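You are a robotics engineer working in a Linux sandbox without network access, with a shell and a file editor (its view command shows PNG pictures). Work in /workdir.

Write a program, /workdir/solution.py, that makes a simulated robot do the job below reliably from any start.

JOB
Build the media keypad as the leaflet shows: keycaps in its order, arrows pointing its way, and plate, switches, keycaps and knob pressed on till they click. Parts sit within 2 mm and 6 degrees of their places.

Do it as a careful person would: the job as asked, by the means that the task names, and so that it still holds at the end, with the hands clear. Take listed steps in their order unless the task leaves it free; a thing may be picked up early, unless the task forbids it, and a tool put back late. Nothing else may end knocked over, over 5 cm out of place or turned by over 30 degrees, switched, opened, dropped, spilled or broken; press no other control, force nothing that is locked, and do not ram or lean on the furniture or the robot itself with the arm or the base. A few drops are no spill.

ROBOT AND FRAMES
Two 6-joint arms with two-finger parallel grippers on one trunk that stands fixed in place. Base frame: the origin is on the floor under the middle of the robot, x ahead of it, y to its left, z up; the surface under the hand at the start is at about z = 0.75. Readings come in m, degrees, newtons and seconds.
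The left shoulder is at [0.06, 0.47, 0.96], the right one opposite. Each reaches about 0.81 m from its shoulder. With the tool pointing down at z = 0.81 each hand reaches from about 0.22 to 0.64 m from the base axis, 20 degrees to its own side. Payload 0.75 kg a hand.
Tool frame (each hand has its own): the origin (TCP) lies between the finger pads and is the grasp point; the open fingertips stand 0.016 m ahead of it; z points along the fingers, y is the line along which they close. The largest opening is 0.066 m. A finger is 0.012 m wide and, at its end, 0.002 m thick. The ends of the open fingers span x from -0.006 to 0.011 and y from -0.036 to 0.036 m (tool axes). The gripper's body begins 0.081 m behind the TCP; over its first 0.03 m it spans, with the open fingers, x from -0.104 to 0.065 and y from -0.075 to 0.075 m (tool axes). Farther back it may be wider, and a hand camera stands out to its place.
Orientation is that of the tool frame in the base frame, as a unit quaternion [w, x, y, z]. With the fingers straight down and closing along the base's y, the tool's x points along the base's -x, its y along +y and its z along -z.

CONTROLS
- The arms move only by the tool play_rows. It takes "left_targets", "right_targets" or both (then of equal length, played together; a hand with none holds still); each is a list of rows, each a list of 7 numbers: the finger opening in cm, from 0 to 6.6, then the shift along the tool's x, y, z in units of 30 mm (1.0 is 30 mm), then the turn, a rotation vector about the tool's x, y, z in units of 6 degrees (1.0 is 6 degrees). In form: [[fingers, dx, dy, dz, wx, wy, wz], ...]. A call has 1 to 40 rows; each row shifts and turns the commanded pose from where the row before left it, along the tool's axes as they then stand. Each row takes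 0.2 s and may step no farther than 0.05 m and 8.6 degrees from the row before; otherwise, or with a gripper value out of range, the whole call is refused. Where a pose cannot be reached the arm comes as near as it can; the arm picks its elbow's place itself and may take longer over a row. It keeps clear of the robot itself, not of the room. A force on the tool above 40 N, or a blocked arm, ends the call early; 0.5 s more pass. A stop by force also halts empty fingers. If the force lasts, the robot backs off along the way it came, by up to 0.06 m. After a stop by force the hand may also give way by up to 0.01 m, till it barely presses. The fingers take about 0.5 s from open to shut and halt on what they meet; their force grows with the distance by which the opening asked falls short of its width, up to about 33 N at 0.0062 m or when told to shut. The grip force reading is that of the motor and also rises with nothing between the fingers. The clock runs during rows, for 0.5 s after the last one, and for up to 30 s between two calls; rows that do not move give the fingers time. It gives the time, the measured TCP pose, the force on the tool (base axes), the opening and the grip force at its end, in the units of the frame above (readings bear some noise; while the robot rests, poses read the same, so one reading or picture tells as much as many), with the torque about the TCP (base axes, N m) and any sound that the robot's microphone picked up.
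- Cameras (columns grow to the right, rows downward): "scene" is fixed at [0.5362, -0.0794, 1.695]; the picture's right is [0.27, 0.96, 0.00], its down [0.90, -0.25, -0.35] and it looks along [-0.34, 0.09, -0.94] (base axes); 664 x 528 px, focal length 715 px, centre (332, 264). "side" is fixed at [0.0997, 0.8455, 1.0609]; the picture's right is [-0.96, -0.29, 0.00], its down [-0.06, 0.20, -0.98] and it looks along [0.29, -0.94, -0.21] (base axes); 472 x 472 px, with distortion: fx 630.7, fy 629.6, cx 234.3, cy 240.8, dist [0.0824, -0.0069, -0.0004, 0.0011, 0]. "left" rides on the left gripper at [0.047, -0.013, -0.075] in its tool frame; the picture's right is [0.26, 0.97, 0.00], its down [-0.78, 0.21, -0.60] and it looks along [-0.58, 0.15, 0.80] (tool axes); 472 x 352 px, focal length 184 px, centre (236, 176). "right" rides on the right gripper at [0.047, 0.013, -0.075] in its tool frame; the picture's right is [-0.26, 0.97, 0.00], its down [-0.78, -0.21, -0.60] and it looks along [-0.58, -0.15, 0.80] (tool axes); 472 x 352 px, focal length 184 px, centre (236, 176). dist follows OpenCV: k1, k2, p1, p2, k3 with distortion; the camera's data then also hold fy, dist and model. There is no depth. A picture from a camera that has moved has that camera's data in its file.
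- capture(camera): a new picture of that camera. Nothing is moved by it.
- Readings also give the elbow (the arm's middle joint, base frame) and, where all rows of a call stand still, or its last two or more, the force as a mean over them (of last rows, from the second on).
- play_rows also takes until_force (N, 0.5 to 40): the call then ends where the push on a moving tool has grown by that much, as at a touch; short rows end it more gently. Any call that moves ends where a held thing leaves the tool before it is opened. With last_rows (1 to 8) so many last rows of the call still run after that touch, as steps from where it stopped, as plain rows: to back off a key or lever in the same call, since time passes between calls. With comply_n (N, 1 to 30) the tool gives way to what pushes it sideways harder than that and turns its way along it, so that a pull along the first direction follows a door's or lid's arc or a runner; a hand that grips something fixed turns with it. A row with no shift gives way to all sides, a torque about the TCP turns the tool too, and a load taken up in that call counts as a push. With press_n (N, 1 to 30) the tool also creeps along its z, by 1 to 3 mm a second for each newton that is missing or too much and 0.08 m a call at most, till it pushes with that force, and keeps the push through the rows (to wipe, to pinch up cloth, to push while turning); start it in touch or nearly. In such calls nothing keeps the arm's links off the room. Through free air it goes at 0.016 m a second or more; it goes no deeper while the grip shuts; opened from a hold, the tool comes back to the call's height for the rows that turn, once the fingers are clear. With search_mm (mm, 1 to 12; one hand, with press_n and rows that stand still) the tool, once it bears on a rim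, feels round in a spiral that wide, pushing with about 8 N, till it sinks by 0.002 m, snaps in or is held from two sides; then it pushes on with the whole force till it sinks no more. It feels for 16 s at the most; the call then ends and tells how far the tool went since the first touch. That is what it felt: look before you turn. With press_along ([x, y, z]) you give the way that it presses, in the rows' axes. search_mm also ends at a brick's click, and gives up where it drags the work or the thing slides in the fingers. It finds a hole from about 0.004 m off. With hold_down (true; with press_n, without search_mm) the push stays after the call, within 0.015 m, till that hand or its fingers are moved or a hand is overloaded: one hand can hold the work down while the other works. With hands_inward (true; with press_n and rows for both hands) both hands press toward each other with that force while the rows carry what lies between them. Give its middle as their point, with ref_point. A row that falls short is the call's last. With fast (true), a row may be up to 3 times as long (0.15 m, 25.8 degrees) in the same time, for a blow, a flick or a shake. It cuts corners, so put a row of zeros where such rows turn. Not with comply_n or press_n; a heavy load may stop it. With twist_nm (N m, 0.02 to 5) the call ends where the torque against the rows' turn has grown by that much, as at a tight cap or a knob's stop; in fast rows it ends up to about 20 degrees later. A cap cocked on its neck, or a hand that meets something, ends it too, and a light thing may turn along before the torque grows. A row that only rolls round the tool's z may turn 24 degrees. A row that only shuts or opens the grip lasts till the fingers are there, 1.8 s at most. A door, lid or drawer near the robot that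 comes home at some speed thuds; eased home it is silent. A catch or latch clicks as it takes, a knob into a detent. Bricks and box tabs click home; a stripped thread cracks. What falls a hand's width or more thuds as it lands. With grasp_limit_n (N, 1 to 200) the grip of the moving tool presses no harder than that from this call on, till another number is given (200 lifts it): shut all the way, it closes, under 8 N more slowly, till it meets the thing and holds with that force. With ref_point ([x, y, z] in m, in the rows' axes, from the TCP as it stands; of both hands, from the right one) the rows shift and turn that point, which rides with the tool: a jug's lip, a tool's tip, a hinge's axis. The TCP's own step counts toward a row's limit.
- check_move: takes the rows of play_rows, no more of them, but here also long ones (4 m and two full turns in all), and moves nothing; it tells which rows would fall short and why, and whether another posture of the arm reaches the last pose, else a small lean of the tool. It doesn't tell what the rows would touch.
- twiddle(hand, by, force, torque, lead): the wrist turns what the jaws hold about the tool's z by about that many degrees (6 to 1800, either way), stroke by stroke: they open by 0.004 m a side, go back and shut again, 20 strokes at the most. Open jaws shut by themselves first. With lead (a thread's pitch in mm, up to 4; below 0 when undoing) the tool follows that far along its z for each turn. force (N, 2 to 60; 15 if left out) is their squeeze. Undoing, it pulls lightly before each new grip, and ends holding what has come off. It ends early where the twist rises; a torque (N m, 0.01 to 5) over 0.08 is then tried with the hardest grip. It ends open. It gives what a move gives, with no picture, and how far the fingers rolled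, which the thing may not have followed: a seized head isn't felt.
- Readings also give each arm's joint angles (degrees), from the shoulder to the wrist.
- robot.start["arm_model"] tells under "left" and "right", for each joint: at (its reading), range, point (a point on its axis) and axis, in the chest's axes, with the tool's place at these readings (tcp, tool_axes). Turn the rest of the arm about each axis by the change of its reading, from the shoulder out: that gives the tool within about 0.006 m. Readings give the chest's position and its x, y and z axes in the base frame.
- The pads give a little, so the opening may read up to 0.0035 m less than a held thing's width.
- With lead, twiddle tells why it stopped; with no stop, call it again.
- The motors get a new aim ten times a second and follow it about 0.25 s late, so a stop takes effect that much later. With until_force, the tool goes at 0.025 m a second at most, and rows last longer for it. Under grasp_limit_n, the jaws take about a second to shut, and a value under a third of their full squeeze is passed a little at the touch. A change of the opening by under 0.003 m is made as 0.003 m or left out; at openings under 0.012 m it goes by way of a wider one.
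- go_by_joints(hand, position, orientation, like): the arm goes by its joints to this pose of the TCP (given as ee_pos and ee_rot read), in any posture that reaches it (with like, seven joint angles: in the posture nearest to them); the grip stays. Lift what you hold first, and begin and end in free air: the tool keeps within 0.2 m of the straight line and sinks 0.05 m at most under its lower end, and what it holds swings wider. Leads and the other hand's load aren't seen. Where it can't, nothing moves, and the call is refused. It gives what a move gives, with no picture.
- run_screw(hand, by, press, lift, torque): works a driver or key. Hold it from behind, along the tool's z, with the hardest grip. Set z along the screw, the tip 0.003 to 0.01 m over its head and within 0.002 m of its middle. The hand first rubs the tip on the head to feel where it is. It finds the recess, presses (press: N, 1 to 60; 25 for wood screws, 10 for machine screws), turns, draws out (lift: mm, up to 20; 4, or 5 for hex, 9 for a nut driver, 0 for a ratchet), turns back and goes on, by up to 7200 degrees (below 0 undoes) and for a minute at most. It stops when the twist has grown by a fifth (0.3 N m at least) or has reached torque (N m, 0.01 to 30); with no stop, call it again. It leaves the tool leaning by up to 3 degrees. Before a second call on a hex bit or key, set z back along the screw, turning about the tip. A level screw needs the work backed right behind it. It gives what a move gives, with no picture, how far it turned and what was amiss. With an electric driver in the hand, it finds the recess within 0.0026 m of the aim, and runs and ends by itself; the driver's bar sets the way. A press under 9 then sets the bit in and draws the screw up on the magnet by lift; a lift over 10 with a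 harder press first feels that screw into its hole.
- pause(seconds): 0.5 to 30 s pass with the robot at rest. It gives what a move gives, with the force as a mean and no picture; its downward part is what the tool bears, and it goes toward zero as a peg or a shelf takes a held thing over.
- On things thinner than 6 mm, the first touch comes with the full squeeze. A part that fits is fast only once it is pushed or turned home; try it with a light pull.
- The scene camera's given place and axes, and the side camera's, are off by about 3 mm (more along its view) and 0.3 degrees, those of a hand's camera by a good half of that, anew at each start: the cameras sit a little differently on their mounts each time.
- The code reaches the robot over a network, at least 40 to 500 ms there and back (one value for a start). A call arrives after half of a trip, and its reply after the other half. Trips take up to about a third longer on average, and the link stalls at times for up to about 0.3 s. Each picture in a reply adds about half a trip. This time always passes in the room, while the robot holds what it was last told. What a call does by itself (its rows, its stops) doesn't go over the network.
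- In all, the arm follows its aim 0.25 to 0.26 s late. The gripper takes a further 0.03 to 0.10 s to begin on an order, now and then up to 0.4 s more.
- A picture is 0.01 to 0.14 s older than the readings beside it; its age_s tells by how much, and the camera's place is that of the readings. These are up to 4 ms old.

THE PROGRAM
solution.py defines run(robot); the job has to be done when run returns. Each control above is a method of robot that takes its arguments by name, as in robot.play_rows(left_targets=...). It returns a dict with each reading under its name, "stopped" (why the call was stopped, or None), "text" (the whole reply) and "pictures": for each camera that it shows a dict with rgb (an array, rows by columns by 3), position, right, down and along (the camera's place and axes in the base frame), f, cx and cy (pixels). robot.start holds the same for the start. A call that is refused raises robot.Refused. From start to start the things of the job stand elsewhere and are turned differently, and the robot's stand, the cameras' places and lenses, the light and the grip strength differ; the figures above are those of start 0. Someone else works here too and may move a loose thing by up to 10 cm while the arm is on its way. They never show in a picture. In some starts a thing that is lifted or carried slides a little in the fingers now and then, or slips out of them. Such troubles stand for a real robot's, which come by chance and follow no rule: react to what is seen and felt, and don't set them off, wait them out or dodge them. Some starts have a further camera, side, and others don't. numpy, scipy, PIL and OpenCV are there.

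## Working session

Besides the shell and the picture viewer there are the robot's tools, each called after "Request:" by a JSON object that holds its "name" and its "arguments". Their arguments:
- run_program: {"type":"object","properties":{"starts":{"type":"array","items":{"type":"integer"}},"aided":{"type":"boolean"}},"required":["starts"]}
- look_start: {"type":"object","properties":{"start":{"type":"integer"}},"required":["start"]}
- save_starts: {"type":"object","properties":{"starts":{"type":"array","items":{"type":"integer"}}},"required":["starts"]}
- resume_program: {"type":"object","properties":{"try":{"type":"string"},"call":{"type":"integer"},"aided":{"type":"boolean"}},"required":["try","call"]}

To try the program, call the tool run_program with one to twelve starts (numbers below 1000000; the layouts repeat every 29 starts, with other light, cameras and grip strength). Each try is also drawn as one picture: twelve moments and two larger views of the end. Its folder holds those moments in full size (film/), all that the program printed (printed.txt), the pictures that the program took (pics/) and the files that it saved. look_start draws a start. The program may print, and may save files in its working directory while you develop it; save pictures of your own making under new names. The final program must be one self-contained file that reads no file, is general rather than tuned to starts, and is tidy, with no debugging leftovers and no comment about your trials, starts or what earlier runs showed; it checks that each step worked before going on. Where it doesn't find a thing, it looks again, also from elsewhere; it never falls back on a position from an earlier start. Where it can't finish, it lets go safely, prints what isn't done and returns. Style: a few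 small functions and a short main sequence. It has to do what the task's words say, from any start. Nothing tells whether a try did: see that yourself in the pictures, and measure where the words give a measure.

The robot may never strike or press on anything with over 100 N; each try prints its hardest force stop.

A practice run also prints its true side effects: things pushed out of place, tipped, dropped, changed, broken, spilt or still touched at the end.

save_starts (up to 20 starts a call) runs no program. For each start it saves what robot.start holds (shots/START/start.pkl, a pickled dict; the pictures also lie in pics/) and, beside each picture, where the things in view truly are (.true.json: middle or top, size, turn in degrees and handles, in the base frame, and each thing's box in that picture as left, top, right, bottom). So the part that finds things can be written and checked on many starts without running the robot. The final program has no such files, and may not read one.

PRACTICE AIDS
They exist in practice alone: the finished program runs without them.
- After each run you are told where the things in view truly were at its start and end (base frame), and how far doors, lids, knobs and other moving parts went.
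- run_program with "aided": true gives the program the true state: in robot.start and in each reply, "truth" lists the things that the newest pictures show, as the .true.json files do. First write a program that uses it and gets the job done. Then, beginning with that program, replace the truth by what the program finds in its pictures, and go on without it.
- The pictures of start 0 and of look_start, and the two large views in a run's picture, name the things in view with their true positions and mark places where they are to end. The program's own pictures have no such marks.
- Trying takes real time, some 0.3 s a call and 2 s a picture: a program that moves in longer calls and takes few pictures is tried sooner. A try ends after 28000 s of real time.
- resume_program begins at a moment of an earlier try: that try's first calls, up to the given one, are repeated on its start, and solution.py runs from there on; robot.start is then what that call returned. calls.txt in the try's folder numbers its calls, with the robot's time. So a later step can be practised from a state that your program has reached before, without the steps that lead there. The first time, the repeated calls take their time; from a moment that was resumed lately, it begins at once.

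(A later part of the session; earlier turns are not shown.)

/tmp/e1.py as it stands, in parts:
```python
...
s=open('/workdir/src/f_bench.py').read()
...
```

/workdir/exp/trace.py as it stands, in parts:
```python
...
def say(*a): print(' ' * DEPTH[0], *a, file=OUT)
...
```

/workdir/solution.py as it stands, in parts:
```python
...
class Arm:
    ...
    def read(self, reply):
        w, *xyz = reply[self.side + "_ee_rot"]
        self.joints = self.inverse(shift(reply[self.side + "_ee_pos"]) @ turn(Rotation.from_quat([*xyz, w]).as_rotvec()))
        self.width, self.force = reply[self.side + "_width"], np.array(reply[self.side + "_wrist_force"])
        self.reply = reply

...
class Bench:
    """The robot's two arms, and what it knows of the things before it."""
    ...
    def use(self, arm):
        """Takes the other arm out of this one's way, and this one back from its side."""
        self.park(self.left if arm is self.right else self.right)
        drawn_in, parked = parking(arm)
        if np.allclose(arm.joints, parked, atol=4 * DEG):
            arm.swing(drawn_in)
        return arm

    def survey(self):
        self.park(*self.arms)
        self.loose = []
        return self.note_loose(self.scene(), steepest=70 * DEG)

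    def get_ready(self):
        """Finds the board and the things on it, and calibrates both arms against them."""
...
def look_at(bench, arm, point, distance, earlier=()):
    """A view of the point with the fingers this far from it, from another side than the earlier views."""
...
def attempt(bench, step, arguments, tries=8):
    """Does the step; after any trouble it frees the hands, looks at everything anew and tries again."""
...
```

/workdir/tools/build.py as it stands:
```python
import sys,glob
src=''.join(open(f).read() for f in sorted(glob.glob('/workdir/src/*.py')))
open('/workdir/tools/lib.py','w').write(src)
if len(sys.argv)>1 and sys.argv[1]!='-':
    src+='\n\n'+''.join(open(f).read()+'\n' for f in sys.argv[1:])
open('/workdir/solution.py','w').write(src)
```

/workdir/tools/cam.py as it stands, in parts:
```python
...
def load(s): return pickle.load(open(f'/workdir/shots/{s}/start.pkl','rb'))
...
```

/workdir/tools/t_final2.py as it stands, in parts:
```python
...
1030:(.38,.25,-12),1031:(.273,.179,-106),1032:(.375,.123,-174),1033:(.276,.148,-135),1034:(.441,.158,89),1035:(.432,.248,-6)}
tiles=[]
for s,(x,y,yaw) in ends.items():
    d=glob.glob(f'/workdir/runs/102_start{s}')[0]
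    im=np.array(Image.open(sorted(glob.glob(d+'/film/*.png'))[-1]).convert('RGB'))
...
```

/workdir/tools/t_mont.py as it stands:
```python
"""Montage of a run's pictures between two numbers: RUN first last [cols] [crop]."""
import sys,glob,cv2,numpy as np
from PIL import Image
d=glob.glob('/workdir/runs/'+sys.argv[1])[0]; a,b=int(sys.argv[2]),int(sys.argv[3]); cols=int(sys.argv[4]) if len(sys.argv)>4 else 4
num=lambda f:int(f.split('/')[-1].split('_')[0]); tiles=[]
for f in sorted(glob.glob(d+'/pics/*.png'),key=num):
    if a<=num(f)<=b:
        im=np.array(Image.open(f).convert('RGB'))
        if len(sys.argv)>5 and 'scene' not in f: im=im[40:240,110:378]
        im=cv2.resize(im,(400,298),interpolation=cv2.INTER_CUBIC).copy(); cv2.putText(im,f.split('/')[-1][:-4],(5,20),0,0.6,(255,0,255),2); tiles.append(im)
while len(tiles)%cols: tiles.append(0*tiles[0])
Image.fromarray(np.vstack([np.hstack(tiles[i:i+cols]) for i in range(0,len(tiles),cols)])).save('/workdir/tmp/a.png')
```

View /workdir/tmp/a.png

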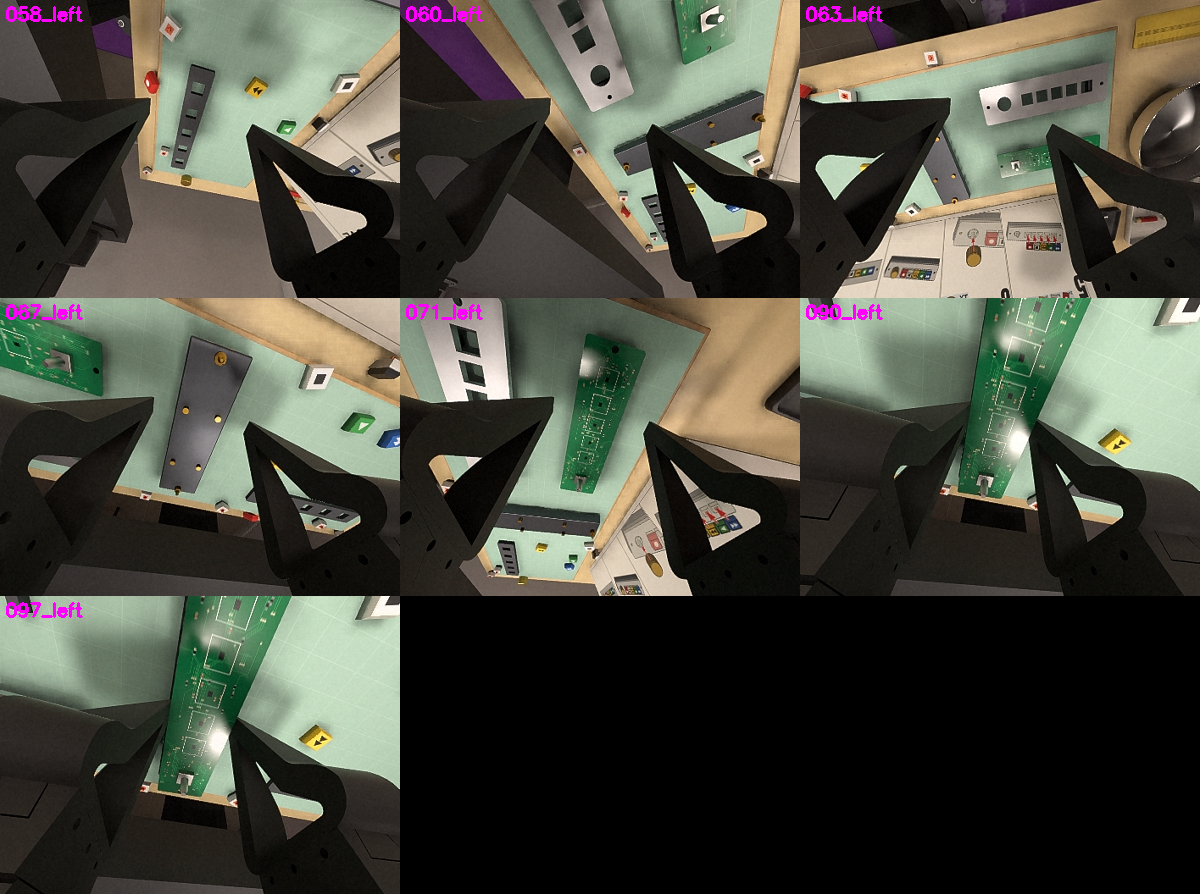

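View /workdir/tmp/b.png

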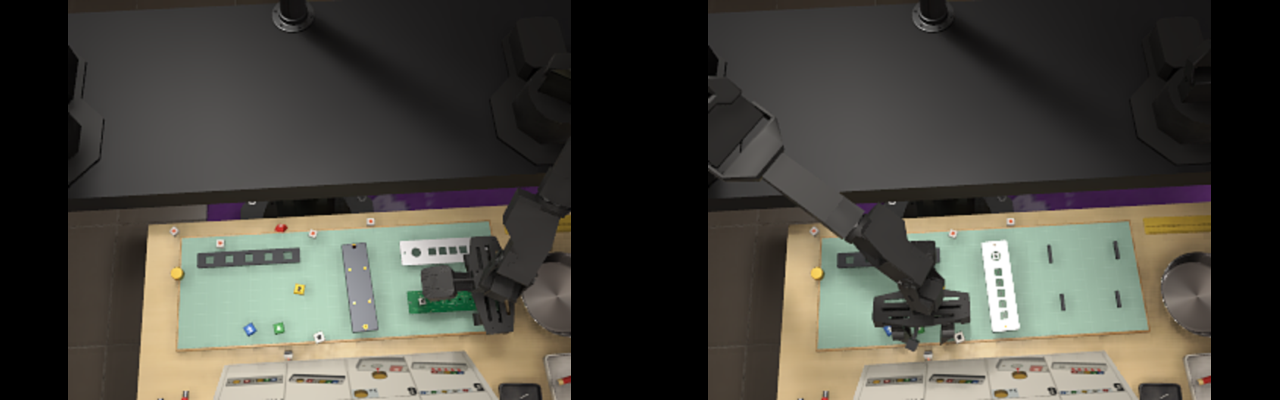

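```bash
cd /workdir && cmp solution.py bak/solution_102.py && cat > exp/e45.py <<'E'
class Spy(Spy):
    def __getattr__(s, name):
        f = super().__getattr__(name)
        def call(**k):
            r = f(**k)
            if r.get('truth'):
                say('TRUTH', s.n, name, k.get('camera'), 't%.0f' % s.t, [(x['centre'], x['yaw'], x['tilt']) for x in r['truth'] if x['name'] == 'keycap' and x['centre'][0] < 0.33])
            return r
        return call
def main(robot):
    bench = Bench(robot); bench.get_ready()
    attempt(bench, fit_circuit_board, [])
    bench.survey()
    for p in ([.25, -.04, .76], [.25, -.12, .76], [.25, .04, .76]):
        look_at(bench, bench.use(bench.left), np.array(p), 120)
E
python3 tools/build.py exp/trace.py exp/e45.py
```

```text
(no output)
```

Request:
{"name": "run_program", "arguments": {"starts": [1044], "aided": true}}

```text
start 1044: the program ran to its end; ended at 155 s after 93 calls; force stops 0; side effects: none; picture: runs/104_start1044/film.png
truly, at the start (base frame, m): keypad case middle [0.351, 0.094, 0.774], turned 3.0 degrees; keypad circuit board middle [0.385, 0.255, 0.779], turned -90.0 degrees; switch plate middle [0.295, 0.255, 0.771], turned -90.0 degrees; key switch middle [0.256, -0.157, 0.768], turned -98.0 degrees; key switch middle [0.247, 0.016, 0.768], turned 154.0 degrees; key switch middle [0.226, 0.127, 0.757], turned 175.0 degrees; key switch middle [0.223, -0.247, 0.757], turned 48.0 degrees; key switch middle [0.462, -0.039, 0.757], turned 90.0 degrees; keycap middle [0.415, -0.104, 0.765], turned 30.0 degrees; keycap middle [0.416, -0.053, 0.765], turned -170.0 degrees; keycap middle [0.349, -0.014, 0.765], turned 167.0 degrees; keycap middle [0.436, 0.017, 0.765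], turned 20.0 degrees; keycap middle [0.229, -0.044, 0.762], turned -109.0 degrees; knurled knob middle [0.309, -0.234, 0.769], turned -143.0 degrees; project board middle [0.34, 0.06, 0.759], turned -90.0 degrees; leaflet middle [0.568, 0.06, 0.883], turned -90.0 degrees
truly, at the end (base frame, m): keypad case middle [0.351, 0.094, 0.774], turned 3.0 degrees; keypad circuit board middle [0.351, 0.094, 0.79], turned -177.0 degrees; switch plate middle [0.295, 0.255, 0.771], turned -90.0 degrees; key switch middle [0.256, -0.157, 0.768], turned -98.0 degrees; key switch middle [0.247, 0.016, 0.768], turned 154.0 degrees; key switch middle [0.226, 0.127, 0.757], turned 175.0 degrees; key switch middle [0.223, -0.247, 0.757], turned 48.0 degrees; key switch middle [0.462, -0.039, 0.757], turned 90.0 degrees; keycap middle [0.415, -0.104, 0.765], turned 30.0 degrees; keycap middle [0.416, -0.053, 0.765], turned -170.0 degrees; keycap middle [0.349, -0.014, 0.765], turned 167.0 degrees; keycap middle [0.436, 0.017, 0.765], turned 20.0 degrees; keycap middle [0.208, -0.033, 0.754], turned -116.0 degrees; knurled knob middle [0.309, -0.234, 0.769], turned -143.0 degrees; project board middle [0.34, 0.06, 0.759], turned -90.0 degrees; leaflet middle [0.568, 0.06, 0.883], turned -90.0 degrees
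end #93
```

```bash
cd /workdir && cp bak/solution_102.py solution.py; grep -E "TRUTH|!!|> (fit|meas|lay|take)" runs/104_start1044/out.txt | cut -c1-200
```

```text
  TRUTH 1 go_by_joints None t2 [([0.229, -0.044, 0.762], -109.0, 46)]
  TRUTH 2 go_by_joints None t4 [([0.229, -0.044, 0.762], -109.0, 46)]
  TRUTH 3 go_by_joints None t6 [([0.229, -0.044, 0.762], -109.0, 46)]
  TRUTH 4 go_by_joints None t7 [([0.229, -0.044, 0.762], -109.0, 46)]
  TRUTH 5 capture scene t7 [([0.229, -0.044, 0.762], -109.0, 46)]
  TRUTH 6 go_by_joints None t16 [([0.229, -0.044, 0.762], -109.0, 46)]
   TRUTH 7 go_by_joints None t18 [([0.229, -0.044, 0.762], -109.0, 46)]
   TRUTH 8 capture right t18 [([0.229, -0.044, 0.762], -109.0, 46)]
   TRUTH 9 go_by_joints None t21 [([0.229, -0.044, 0.762], -109.0, 46)]
   TRUTH 10 capture right t21 [([0.229, -0.044, 0.762], -109.0, 46)]
   TRUTH 11 go_by_joints None t24 [([0.229, -0.044, 0.762], -109.0, 46)]
   TRUTH 12 capture right t24 [([0.229, -0.044, 0.762], -109.0, 46)]
   TRUTH 13 go_by_joints None t27 [([0.229, -0.044, 0.762], -109.0, 46)]
   TRUTH 14 capture right t27 [([0.229, -0.044, 0.762], -109.0, 46)]
   TRUTH 15 go_by_joints None t30 [([0.229, -0.044, 0.762], -109.0, 46)]
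   TRUTH 16 capture right t30 [([0.229, -0.044, 0.762], -109.0, 46)]
   TRUTH 17 go_by_joints None t32 [([0.229, -0.044, 0.762], -109.0, 46)]
   TRUTH 18 capture right t32 [([0.229, -0.044, 0.762], -109.0, 46)]
   TRUTH 19 go_by_joints None t35 [([0.229, -0.044, 0.762], -109.0, 46)]
   TRUTH 20 capture right t35 [([0.229, -0.044, 0.762], -109.0, 46)]
   TRUTH 21 go_by_joints None t38 [([0.229, -0.044, 0.762], -109.0, 46)]
   TRUTH 22 capture right t38 [([0.229, -0.044, 0.762], -109.0, 46)]
   TRUTH 23 go_by_joints None t41 [([0.229, -0.044, 0.762], -109.0, 46)]
   TRUTH 24 capture right t41 [([0.229, -0.044, 0.762], -109.0, 46)]
   TRUTH 25 go_by_joints None t44 [([0.229, -0.044, 0.762], -109.0, 46)]
   TRUTH 26 capture right t44 [([0.229, -0.044, 0.762], -109.0, 46)]
  TRUTH 27 play_rows None t48 [([0.229, -0.044, 0.762], -109.0, 46)]
  TRUTH 28 go_by_joints None t49 [([0.229, -0.044, 0.762], -109.0, 46)]
  TRUTH 29 go_by_joints None t51 [([0.229, -0.044, 0.762], -109.0, 46)]
  TRUTH 30 go_by_joints None t52 [([0.229, -0.044, 0.762], -109.0, 46)]
   TRUTH 31 go_by_joints None t54 [([0.229, -0.044, 0.762], -109.0, 46)]
   TRUTH 32 capture left t54 [([0.229, -0.044, 0.762], -109.0, 46)]
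   TRUTH 33 go_by_joints None t57 [([0.229, -0.044, 0.762], -109.0, 46)]
   TRUTH 34 capture left t57 [([0.229, -0.044, 0.762], -109.0, 46)]
   TRUTH 35 go_by_joints None t60 [([0.229, -0.044, 0.762], -109.0, 46)]
   TRUTH 36 capture left t60 [([0.229, -0.044, 0.762], -109.0, 46)]
   TRUTH 37 go_by_joints None t63 [([0.229, -0.044, 0.762], -109.0, 46)]
   TRUTH 38 capture left t63 [([0.229, -0.044, 0.762], -109.0, 46)]
   TRUTH 39 go_by_joints None t66 [([0.229, -0.044, 0.762], -109.0, 46)]
   TRUTH 40 capture left t66 [([0.229, -0.044, 0.762], -109.0, 46)]
   TRUTH 41 go_by_joints None t68 [([0.229, -0.044, 0.762], -109.0, 46)]
   TRUTH 42 capture left t68 [([0.229, -0.044, 0.762], -109.0, 46)]
   TRUTH 43 go_by_joints None t71 [([0.229, -0.044, 0.762], -109.0, 46)]
   TRUTH 44 capture left t71 [([0.229, -0.044, 0.762], -109.0, 46)]
   TRUTH 45 go_by_joints None t74 [([0.229, -0.044, 0.762], -109.0, 46)]
   TRUTH 46 capture left t74 [([0.229, -0.044, 0.762], -109.0, 46)]
   TRUTH 47 go_by_joints None t76 [([0.229, -0.044, 0.762], -109.0, 46)]
   TRUTH 48 capture left t76 [([0.229, -0.044, 0.762], -109.0, 46)]
   TRUTH 49 go_by_joints None t79 [([0.229, -0.044, 0.762], -109.0, 46)]
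   TRUTH 50 capture left t79 [([0.229, -0.044, 0.762], -109.0, 46)]
 > fit_circuit_board #50 t79 
   > take_big #50 t79  circuit board case
    > measure_big #50 t79  case
     TRUTH 51 play_rows None t86 [([0.229, -0.044, 0.762], -109.0, 46)]
     TRUTH 52 go_by_joints None t87 [([0.229, -0.044, 0.762], -109.0, 46)]
     TRUTH 53 capture left t87 [([0.229, -0.044, 0.762], -109.0, 46)]
    > measure_big #53 t87  circuit board
     TRUTH 54 play_rows None t91 [([0.229, -0.044, 0.762], -109.0, 46)]
     TRUTH 55 go_by_joints None t92 [([0.229, -0.044, 0.762], -109.0, 46)]
     TRUTH 56 capture left t92 [([0.229, -0.044, 0.762], -109.0, 46)]
    TRUTH 57 play_rows None t94 [([0.229, -0.044, 0.762], -109.0, 46)]
    TRUTH 58 go_by_joints None t95 [([0.229, -0.044, 0.762], -109.0, 46)]
    TRUTH 59 play_rows None t96 [([0.229, -0.044, 0.762], -109.0, 46)]
    TRUTH 60 play_rows None t98 [([0.229, -0.044, 0.762], -109.0, 46)]
    TRUTH 61 play_rows None t100 [([0.229, -0.044, 0.762], -109.0, 46)]
    TRUTH 62 play_rows None t102 [([0.229, -0.044, 0.762], -109.0, 47)]
    TRUTH 63 play_rows None t104 [([0.208, -0.033, 0.754], -116.0, 180)]
   > lay_down #63 t104  circuit board 5.800
    TRUTH 64 play_rows None t107 [([0.208, -0.033, 0.754], -116.0, 180)]
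    TRUTH 65 go_by_joints None t108 [([0.208, -0.033, 0.754], -116.0, 180)]
    TRUTH 66 play_rows None t110 [([0.208, -0.033, 0.754], -116.0, 180)]
    TRUTH 67 capture left t110 [([0.208, -0.033, 0.754], -116.0, 180)]
     TRUTH 68 play_rows None t112 [([0.208, -0.033, 0.754], -116.0, 180)]
     TRUTH 69 play_rows None t114 [([0.208, -0.033, 0.754], -116.0, 180)]
     TRUTH 70 play_rows None t116 [([0.208, -0.033, 0.754], -116.0, 180)]
     TRUTH 71 play_rows None t118 [([0.208, -0.033, 0.754], -116.0, 180)]
     TRUTH 72 play_rows None t120 [([0.208, -0.033, 0.754], -116.0, 180)]
     TRUTH 73 play_rows None t122 [([0.208, -0.033, 0.754], -116.0, 180)]
     TRUTH 74 play_rows None t124 [([0.208, -0.033, 0.754], -116.0, 180)]
    TRUTH 75 play_rows None t125 [([0.208, -0.033, 0.754], -116.0, 180)]
    TRUTH 76 play_rows None t127 [([0.208, -0.033, 0.754], -116.0, 180)]
   > measure_big #76 t127  circuit board
    TRUTH 77 play_rows None t128 [([0.208, -0.033, 0.754], -116.0, 180)]
    TRUTH 78 go_by_joints None t129 [([0.208, -0.033, 0.754], -116.0, 180)]
    TRUTH 79 capture left t129 [([0.208, -0.033, 0.754], -116.0, 180)]
  TRUTH 80 play_rows None t135 [([0.208, -0.033, 0.754], -116.0, 180)]
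  TRUTH 81 go_by_joints None t137 [([0.208, -0.033, 0.754], -116.0, 180)]
  TRUTH 82 go_by_joints None t138 [([0.208, -0.033, 0.754], -116.0, 180)]
  TRUTH 83 capture scene t138 [([0.208, -0.033, 0.754], -116.0, 180)]
 TRUTH 84 go_by_joints None t140 [([0.208, -0.033, 0.754], -116.0, 180)]
 TRUTH 85 play_rows None t144 [([0.208, -0.033, 0.754], -116.0, 180)]
 TRUTH 86 go_by_joints None t146 [([0.208, -0.033, 0.754], -116.0, 180)]
 TRUTH 87 capture left t146 [([0.208, -0.033, 0.754], -116.0, 180)]
 TRUTH 88 play_rows None t149 [([0.208, -0.033, 0.754], -116.0, 180)]
 TRUTH 89 go_by_joints None t150 [([0.208, -0.033, 0.754], -116.0, 180)]
 TRUTH 90 capture left t150 [([0.208, -0.033, 0.754], -116.0, 180)]
 TRUTH 91 play_rows None t153 [([0.208, -0.033, 0.754], -116.0, 180)]
 TRUTH 92 go_by_joints None t154 [([0.208, -0.033, 0.754], -116.0, 180)]
 TRUTH 93 capture left t154 [([0.208, -0.033, 0.754], -116.0, 180)]
```

```bash
cd /workdir/tools && python3 - <<'E'
s=open('t_final2.py').read()
a=s.index('ends={'); b=s.index('tiles=[]')
s=s[:a]+'''ends={1036:(.409,.053,-135),1037:(.408,.133,-165),1038:(.347,.094,-153),1039:(.435,.123,11),1040:(.342,.121,-179),1041:(.476,.254,175),
1042:(.33,.145,-24),1043:(.441,.212,88),1044:(.35,.149,0),1045:(.298,.075,33),1046:(.451,.144,80),1047:(.332,.235,-67)}
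'''+s[b:]
s=s.replace('102_start','103_start'); open('t_final2.py','w').write(s)
E
python3 t_final2.py; cp ../tmp/a.png ../tmp/c.png; python3 t_mont.py 103_start1037 195 250 4 crop; cp ../tmp/a.png ../tmp/d.png; python3 t_mont.py 103_start1037 1075 1125 4 crop; cmp ../solution.py ../bak/solution_102.py && echo clean
```

```text
clean
```

View /workdir/tmp/c.png

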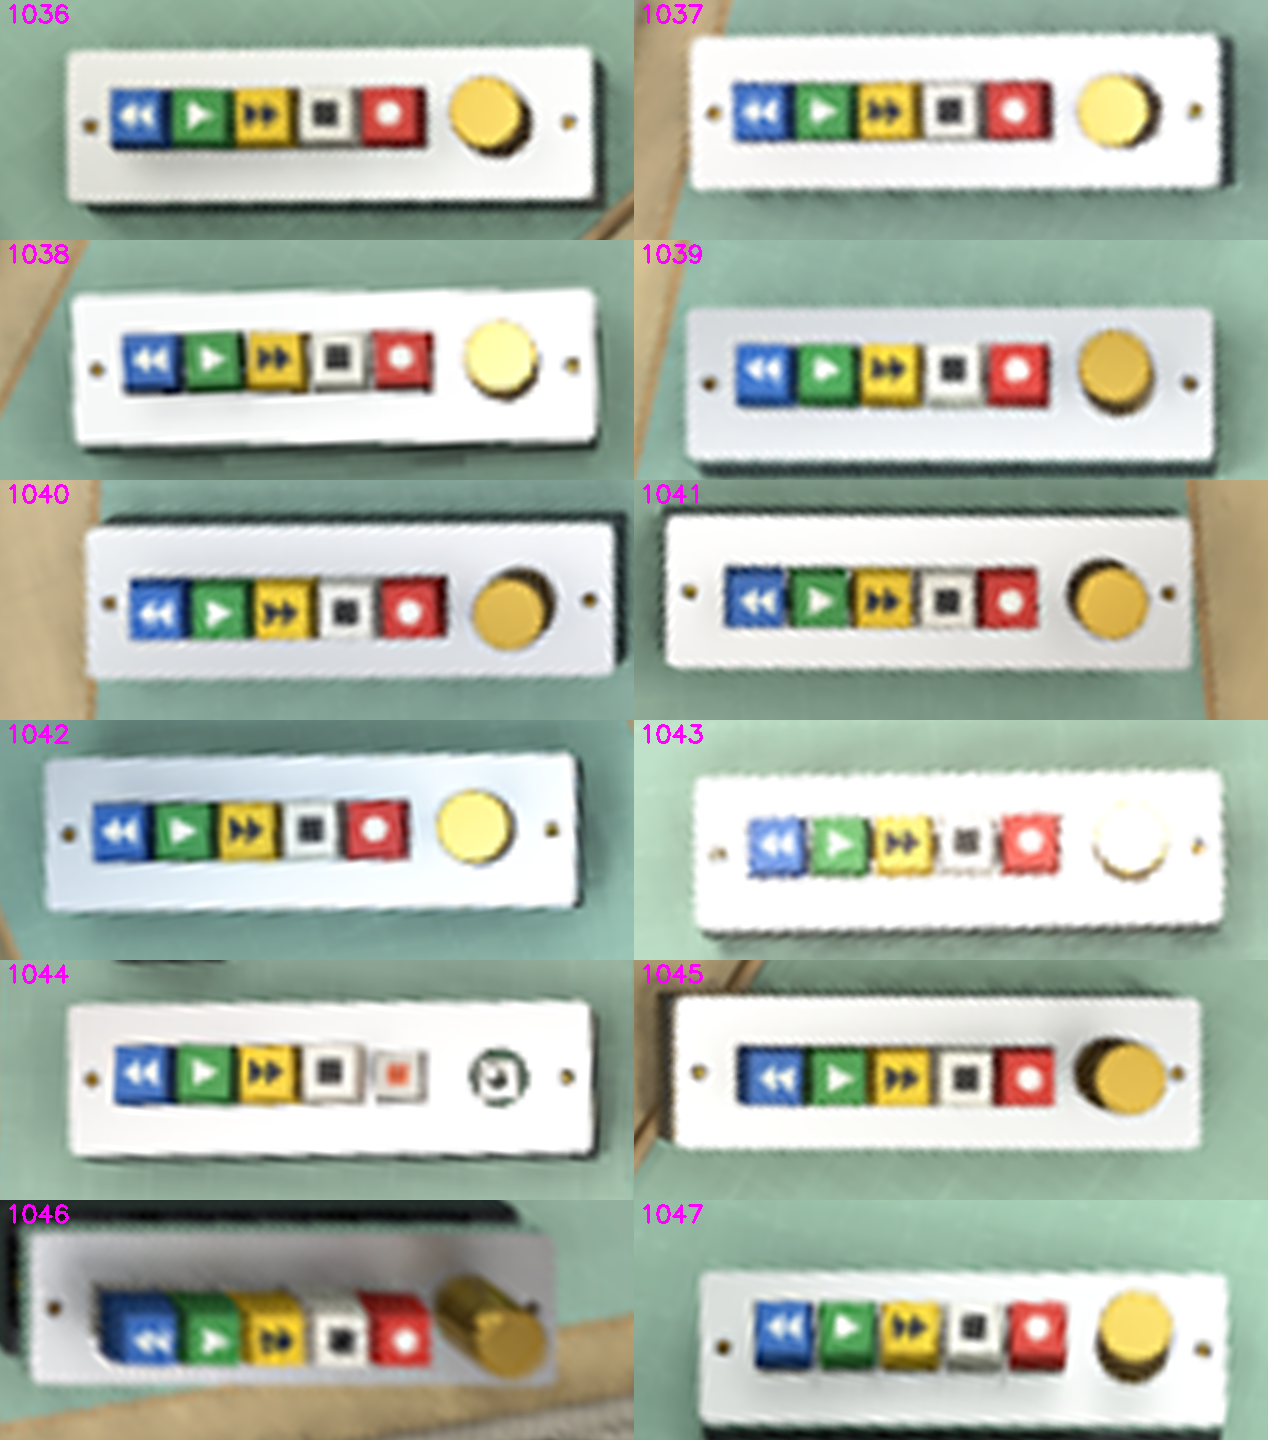

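View /workdir/tmp/d.png

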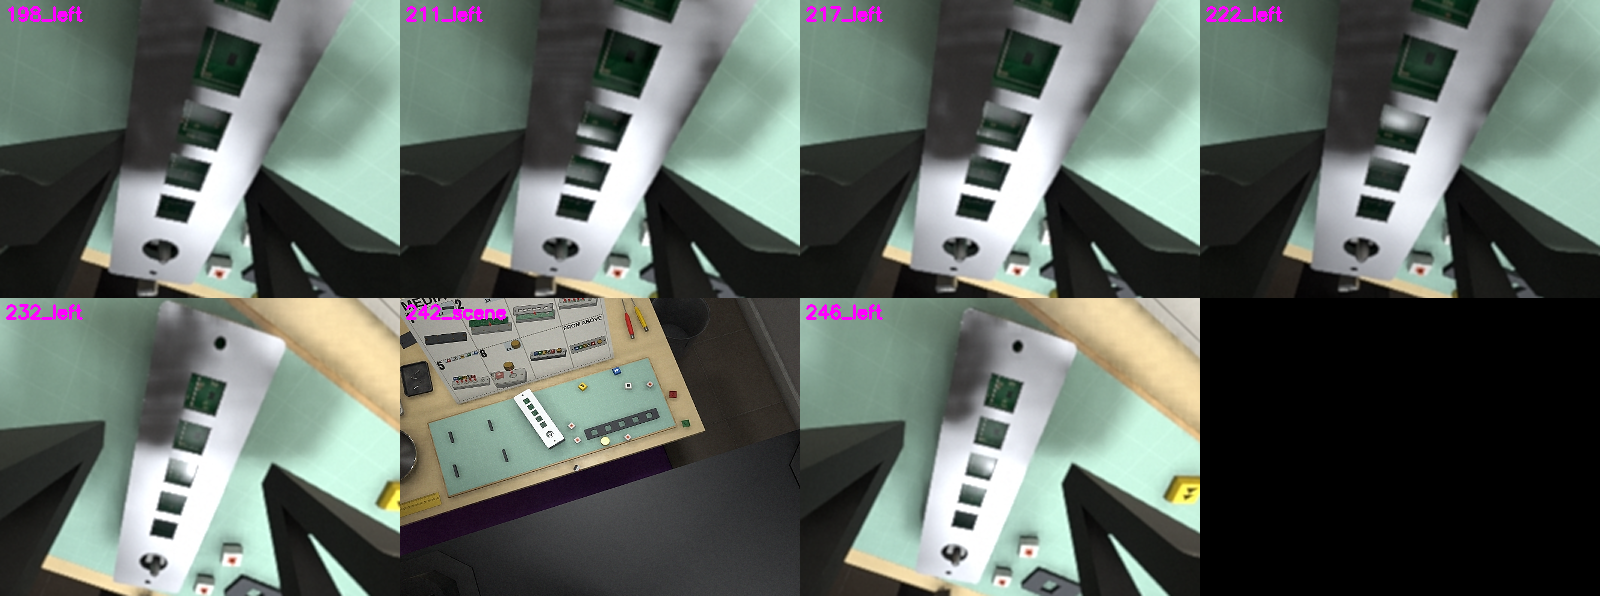

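View /workdir/tmp/a.png

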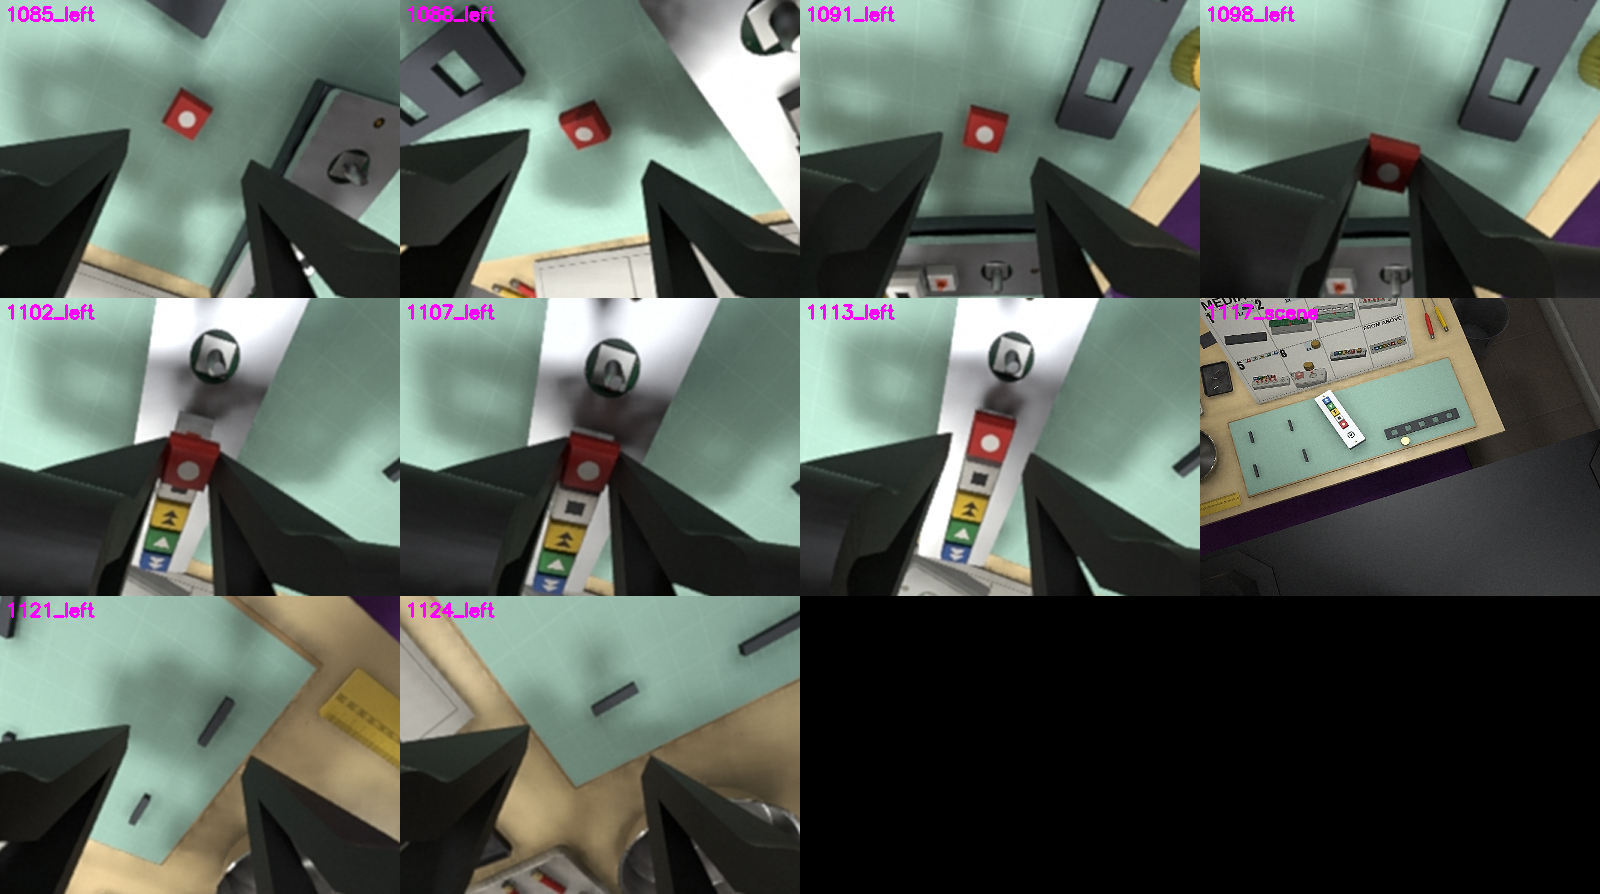

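```bash
cd /workdir && cat > exp/e46.py <<'E'
def main(robot):
    bench = Bench(robot); bench.get_ready()
    attempt(bench, fit_circuit_board, [])
    bench.survey()
    print('CAP', [(x['centre'], x['tilt']) for x in SPY.truth if x['name'] == 'keycap' and x['centre'][0] < 0.33])
E
python3 tools/build.py exp/trace.py exp/e46.py; python3 - <<'E'
import json,glob,os
seen={}
for f in glob.glob('/workdir/shots/*/pics/*scene*.true.json')+glob.glob('/workdir/shots/*/*scene*.true.json'):
    s=int(f.split('/')[3]); 
    if s%29 in seen: continue
    T=json.load(open(f)); T=T if isinstance(T,list) else T.get('things',T)
    b=[x for x in T if 'project' in x['name']]
    if not b: continue
    seen[s%29]=[(x['name'][:6],round((x['centre'][0]-b[0]['centre'][0])*1000),round((x['centre'][1]-b[0]['centre'][1])*1000),x['centre'][2],x.get('tilt')) for x in T if x['name'] in('keycap','key switch','knurled knob') and x.get('tilt',0) not in (0,180) and (x['name']!='key switch' or x['tilt'] not in (72,73,74,103,104,105,145,146,147))]
for k in sorted(seen): print(k,seen[k])
E
```

```text
0 [('keycap', -111, -104, 0.762, 46)]
1 []
2 [('knurle', 116, -297, 0.763, 34)]
3 []
4 [('knurle', -17, -315, 0.76, 90)]
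5 []
6 []
7 []
8 []
9 [('keycap', 24, -301, 0.761, 45)]
10 []
11 []
12 [('knurle', -125, -192, 0.76, 90)]
13 [('key sw', -77, -136, 0.769, 5), ('keycap', 24, -300, 0.762, 46)]
14 []
15 []
16 []
17 [('knurle', 124, -175, 0.76, 90)]
18 []
19 []
20 [('keycap', -113, -195, 0.761, 37), ('keycap', -110, -104, 0.762, 47)]
21 []
22 [('keycap', -9, -301, 0.762, 47)]
23 []
24 [('knurle', -124, -260, 0.76, 90)]
25 []
26 []
27 []
28 []
```

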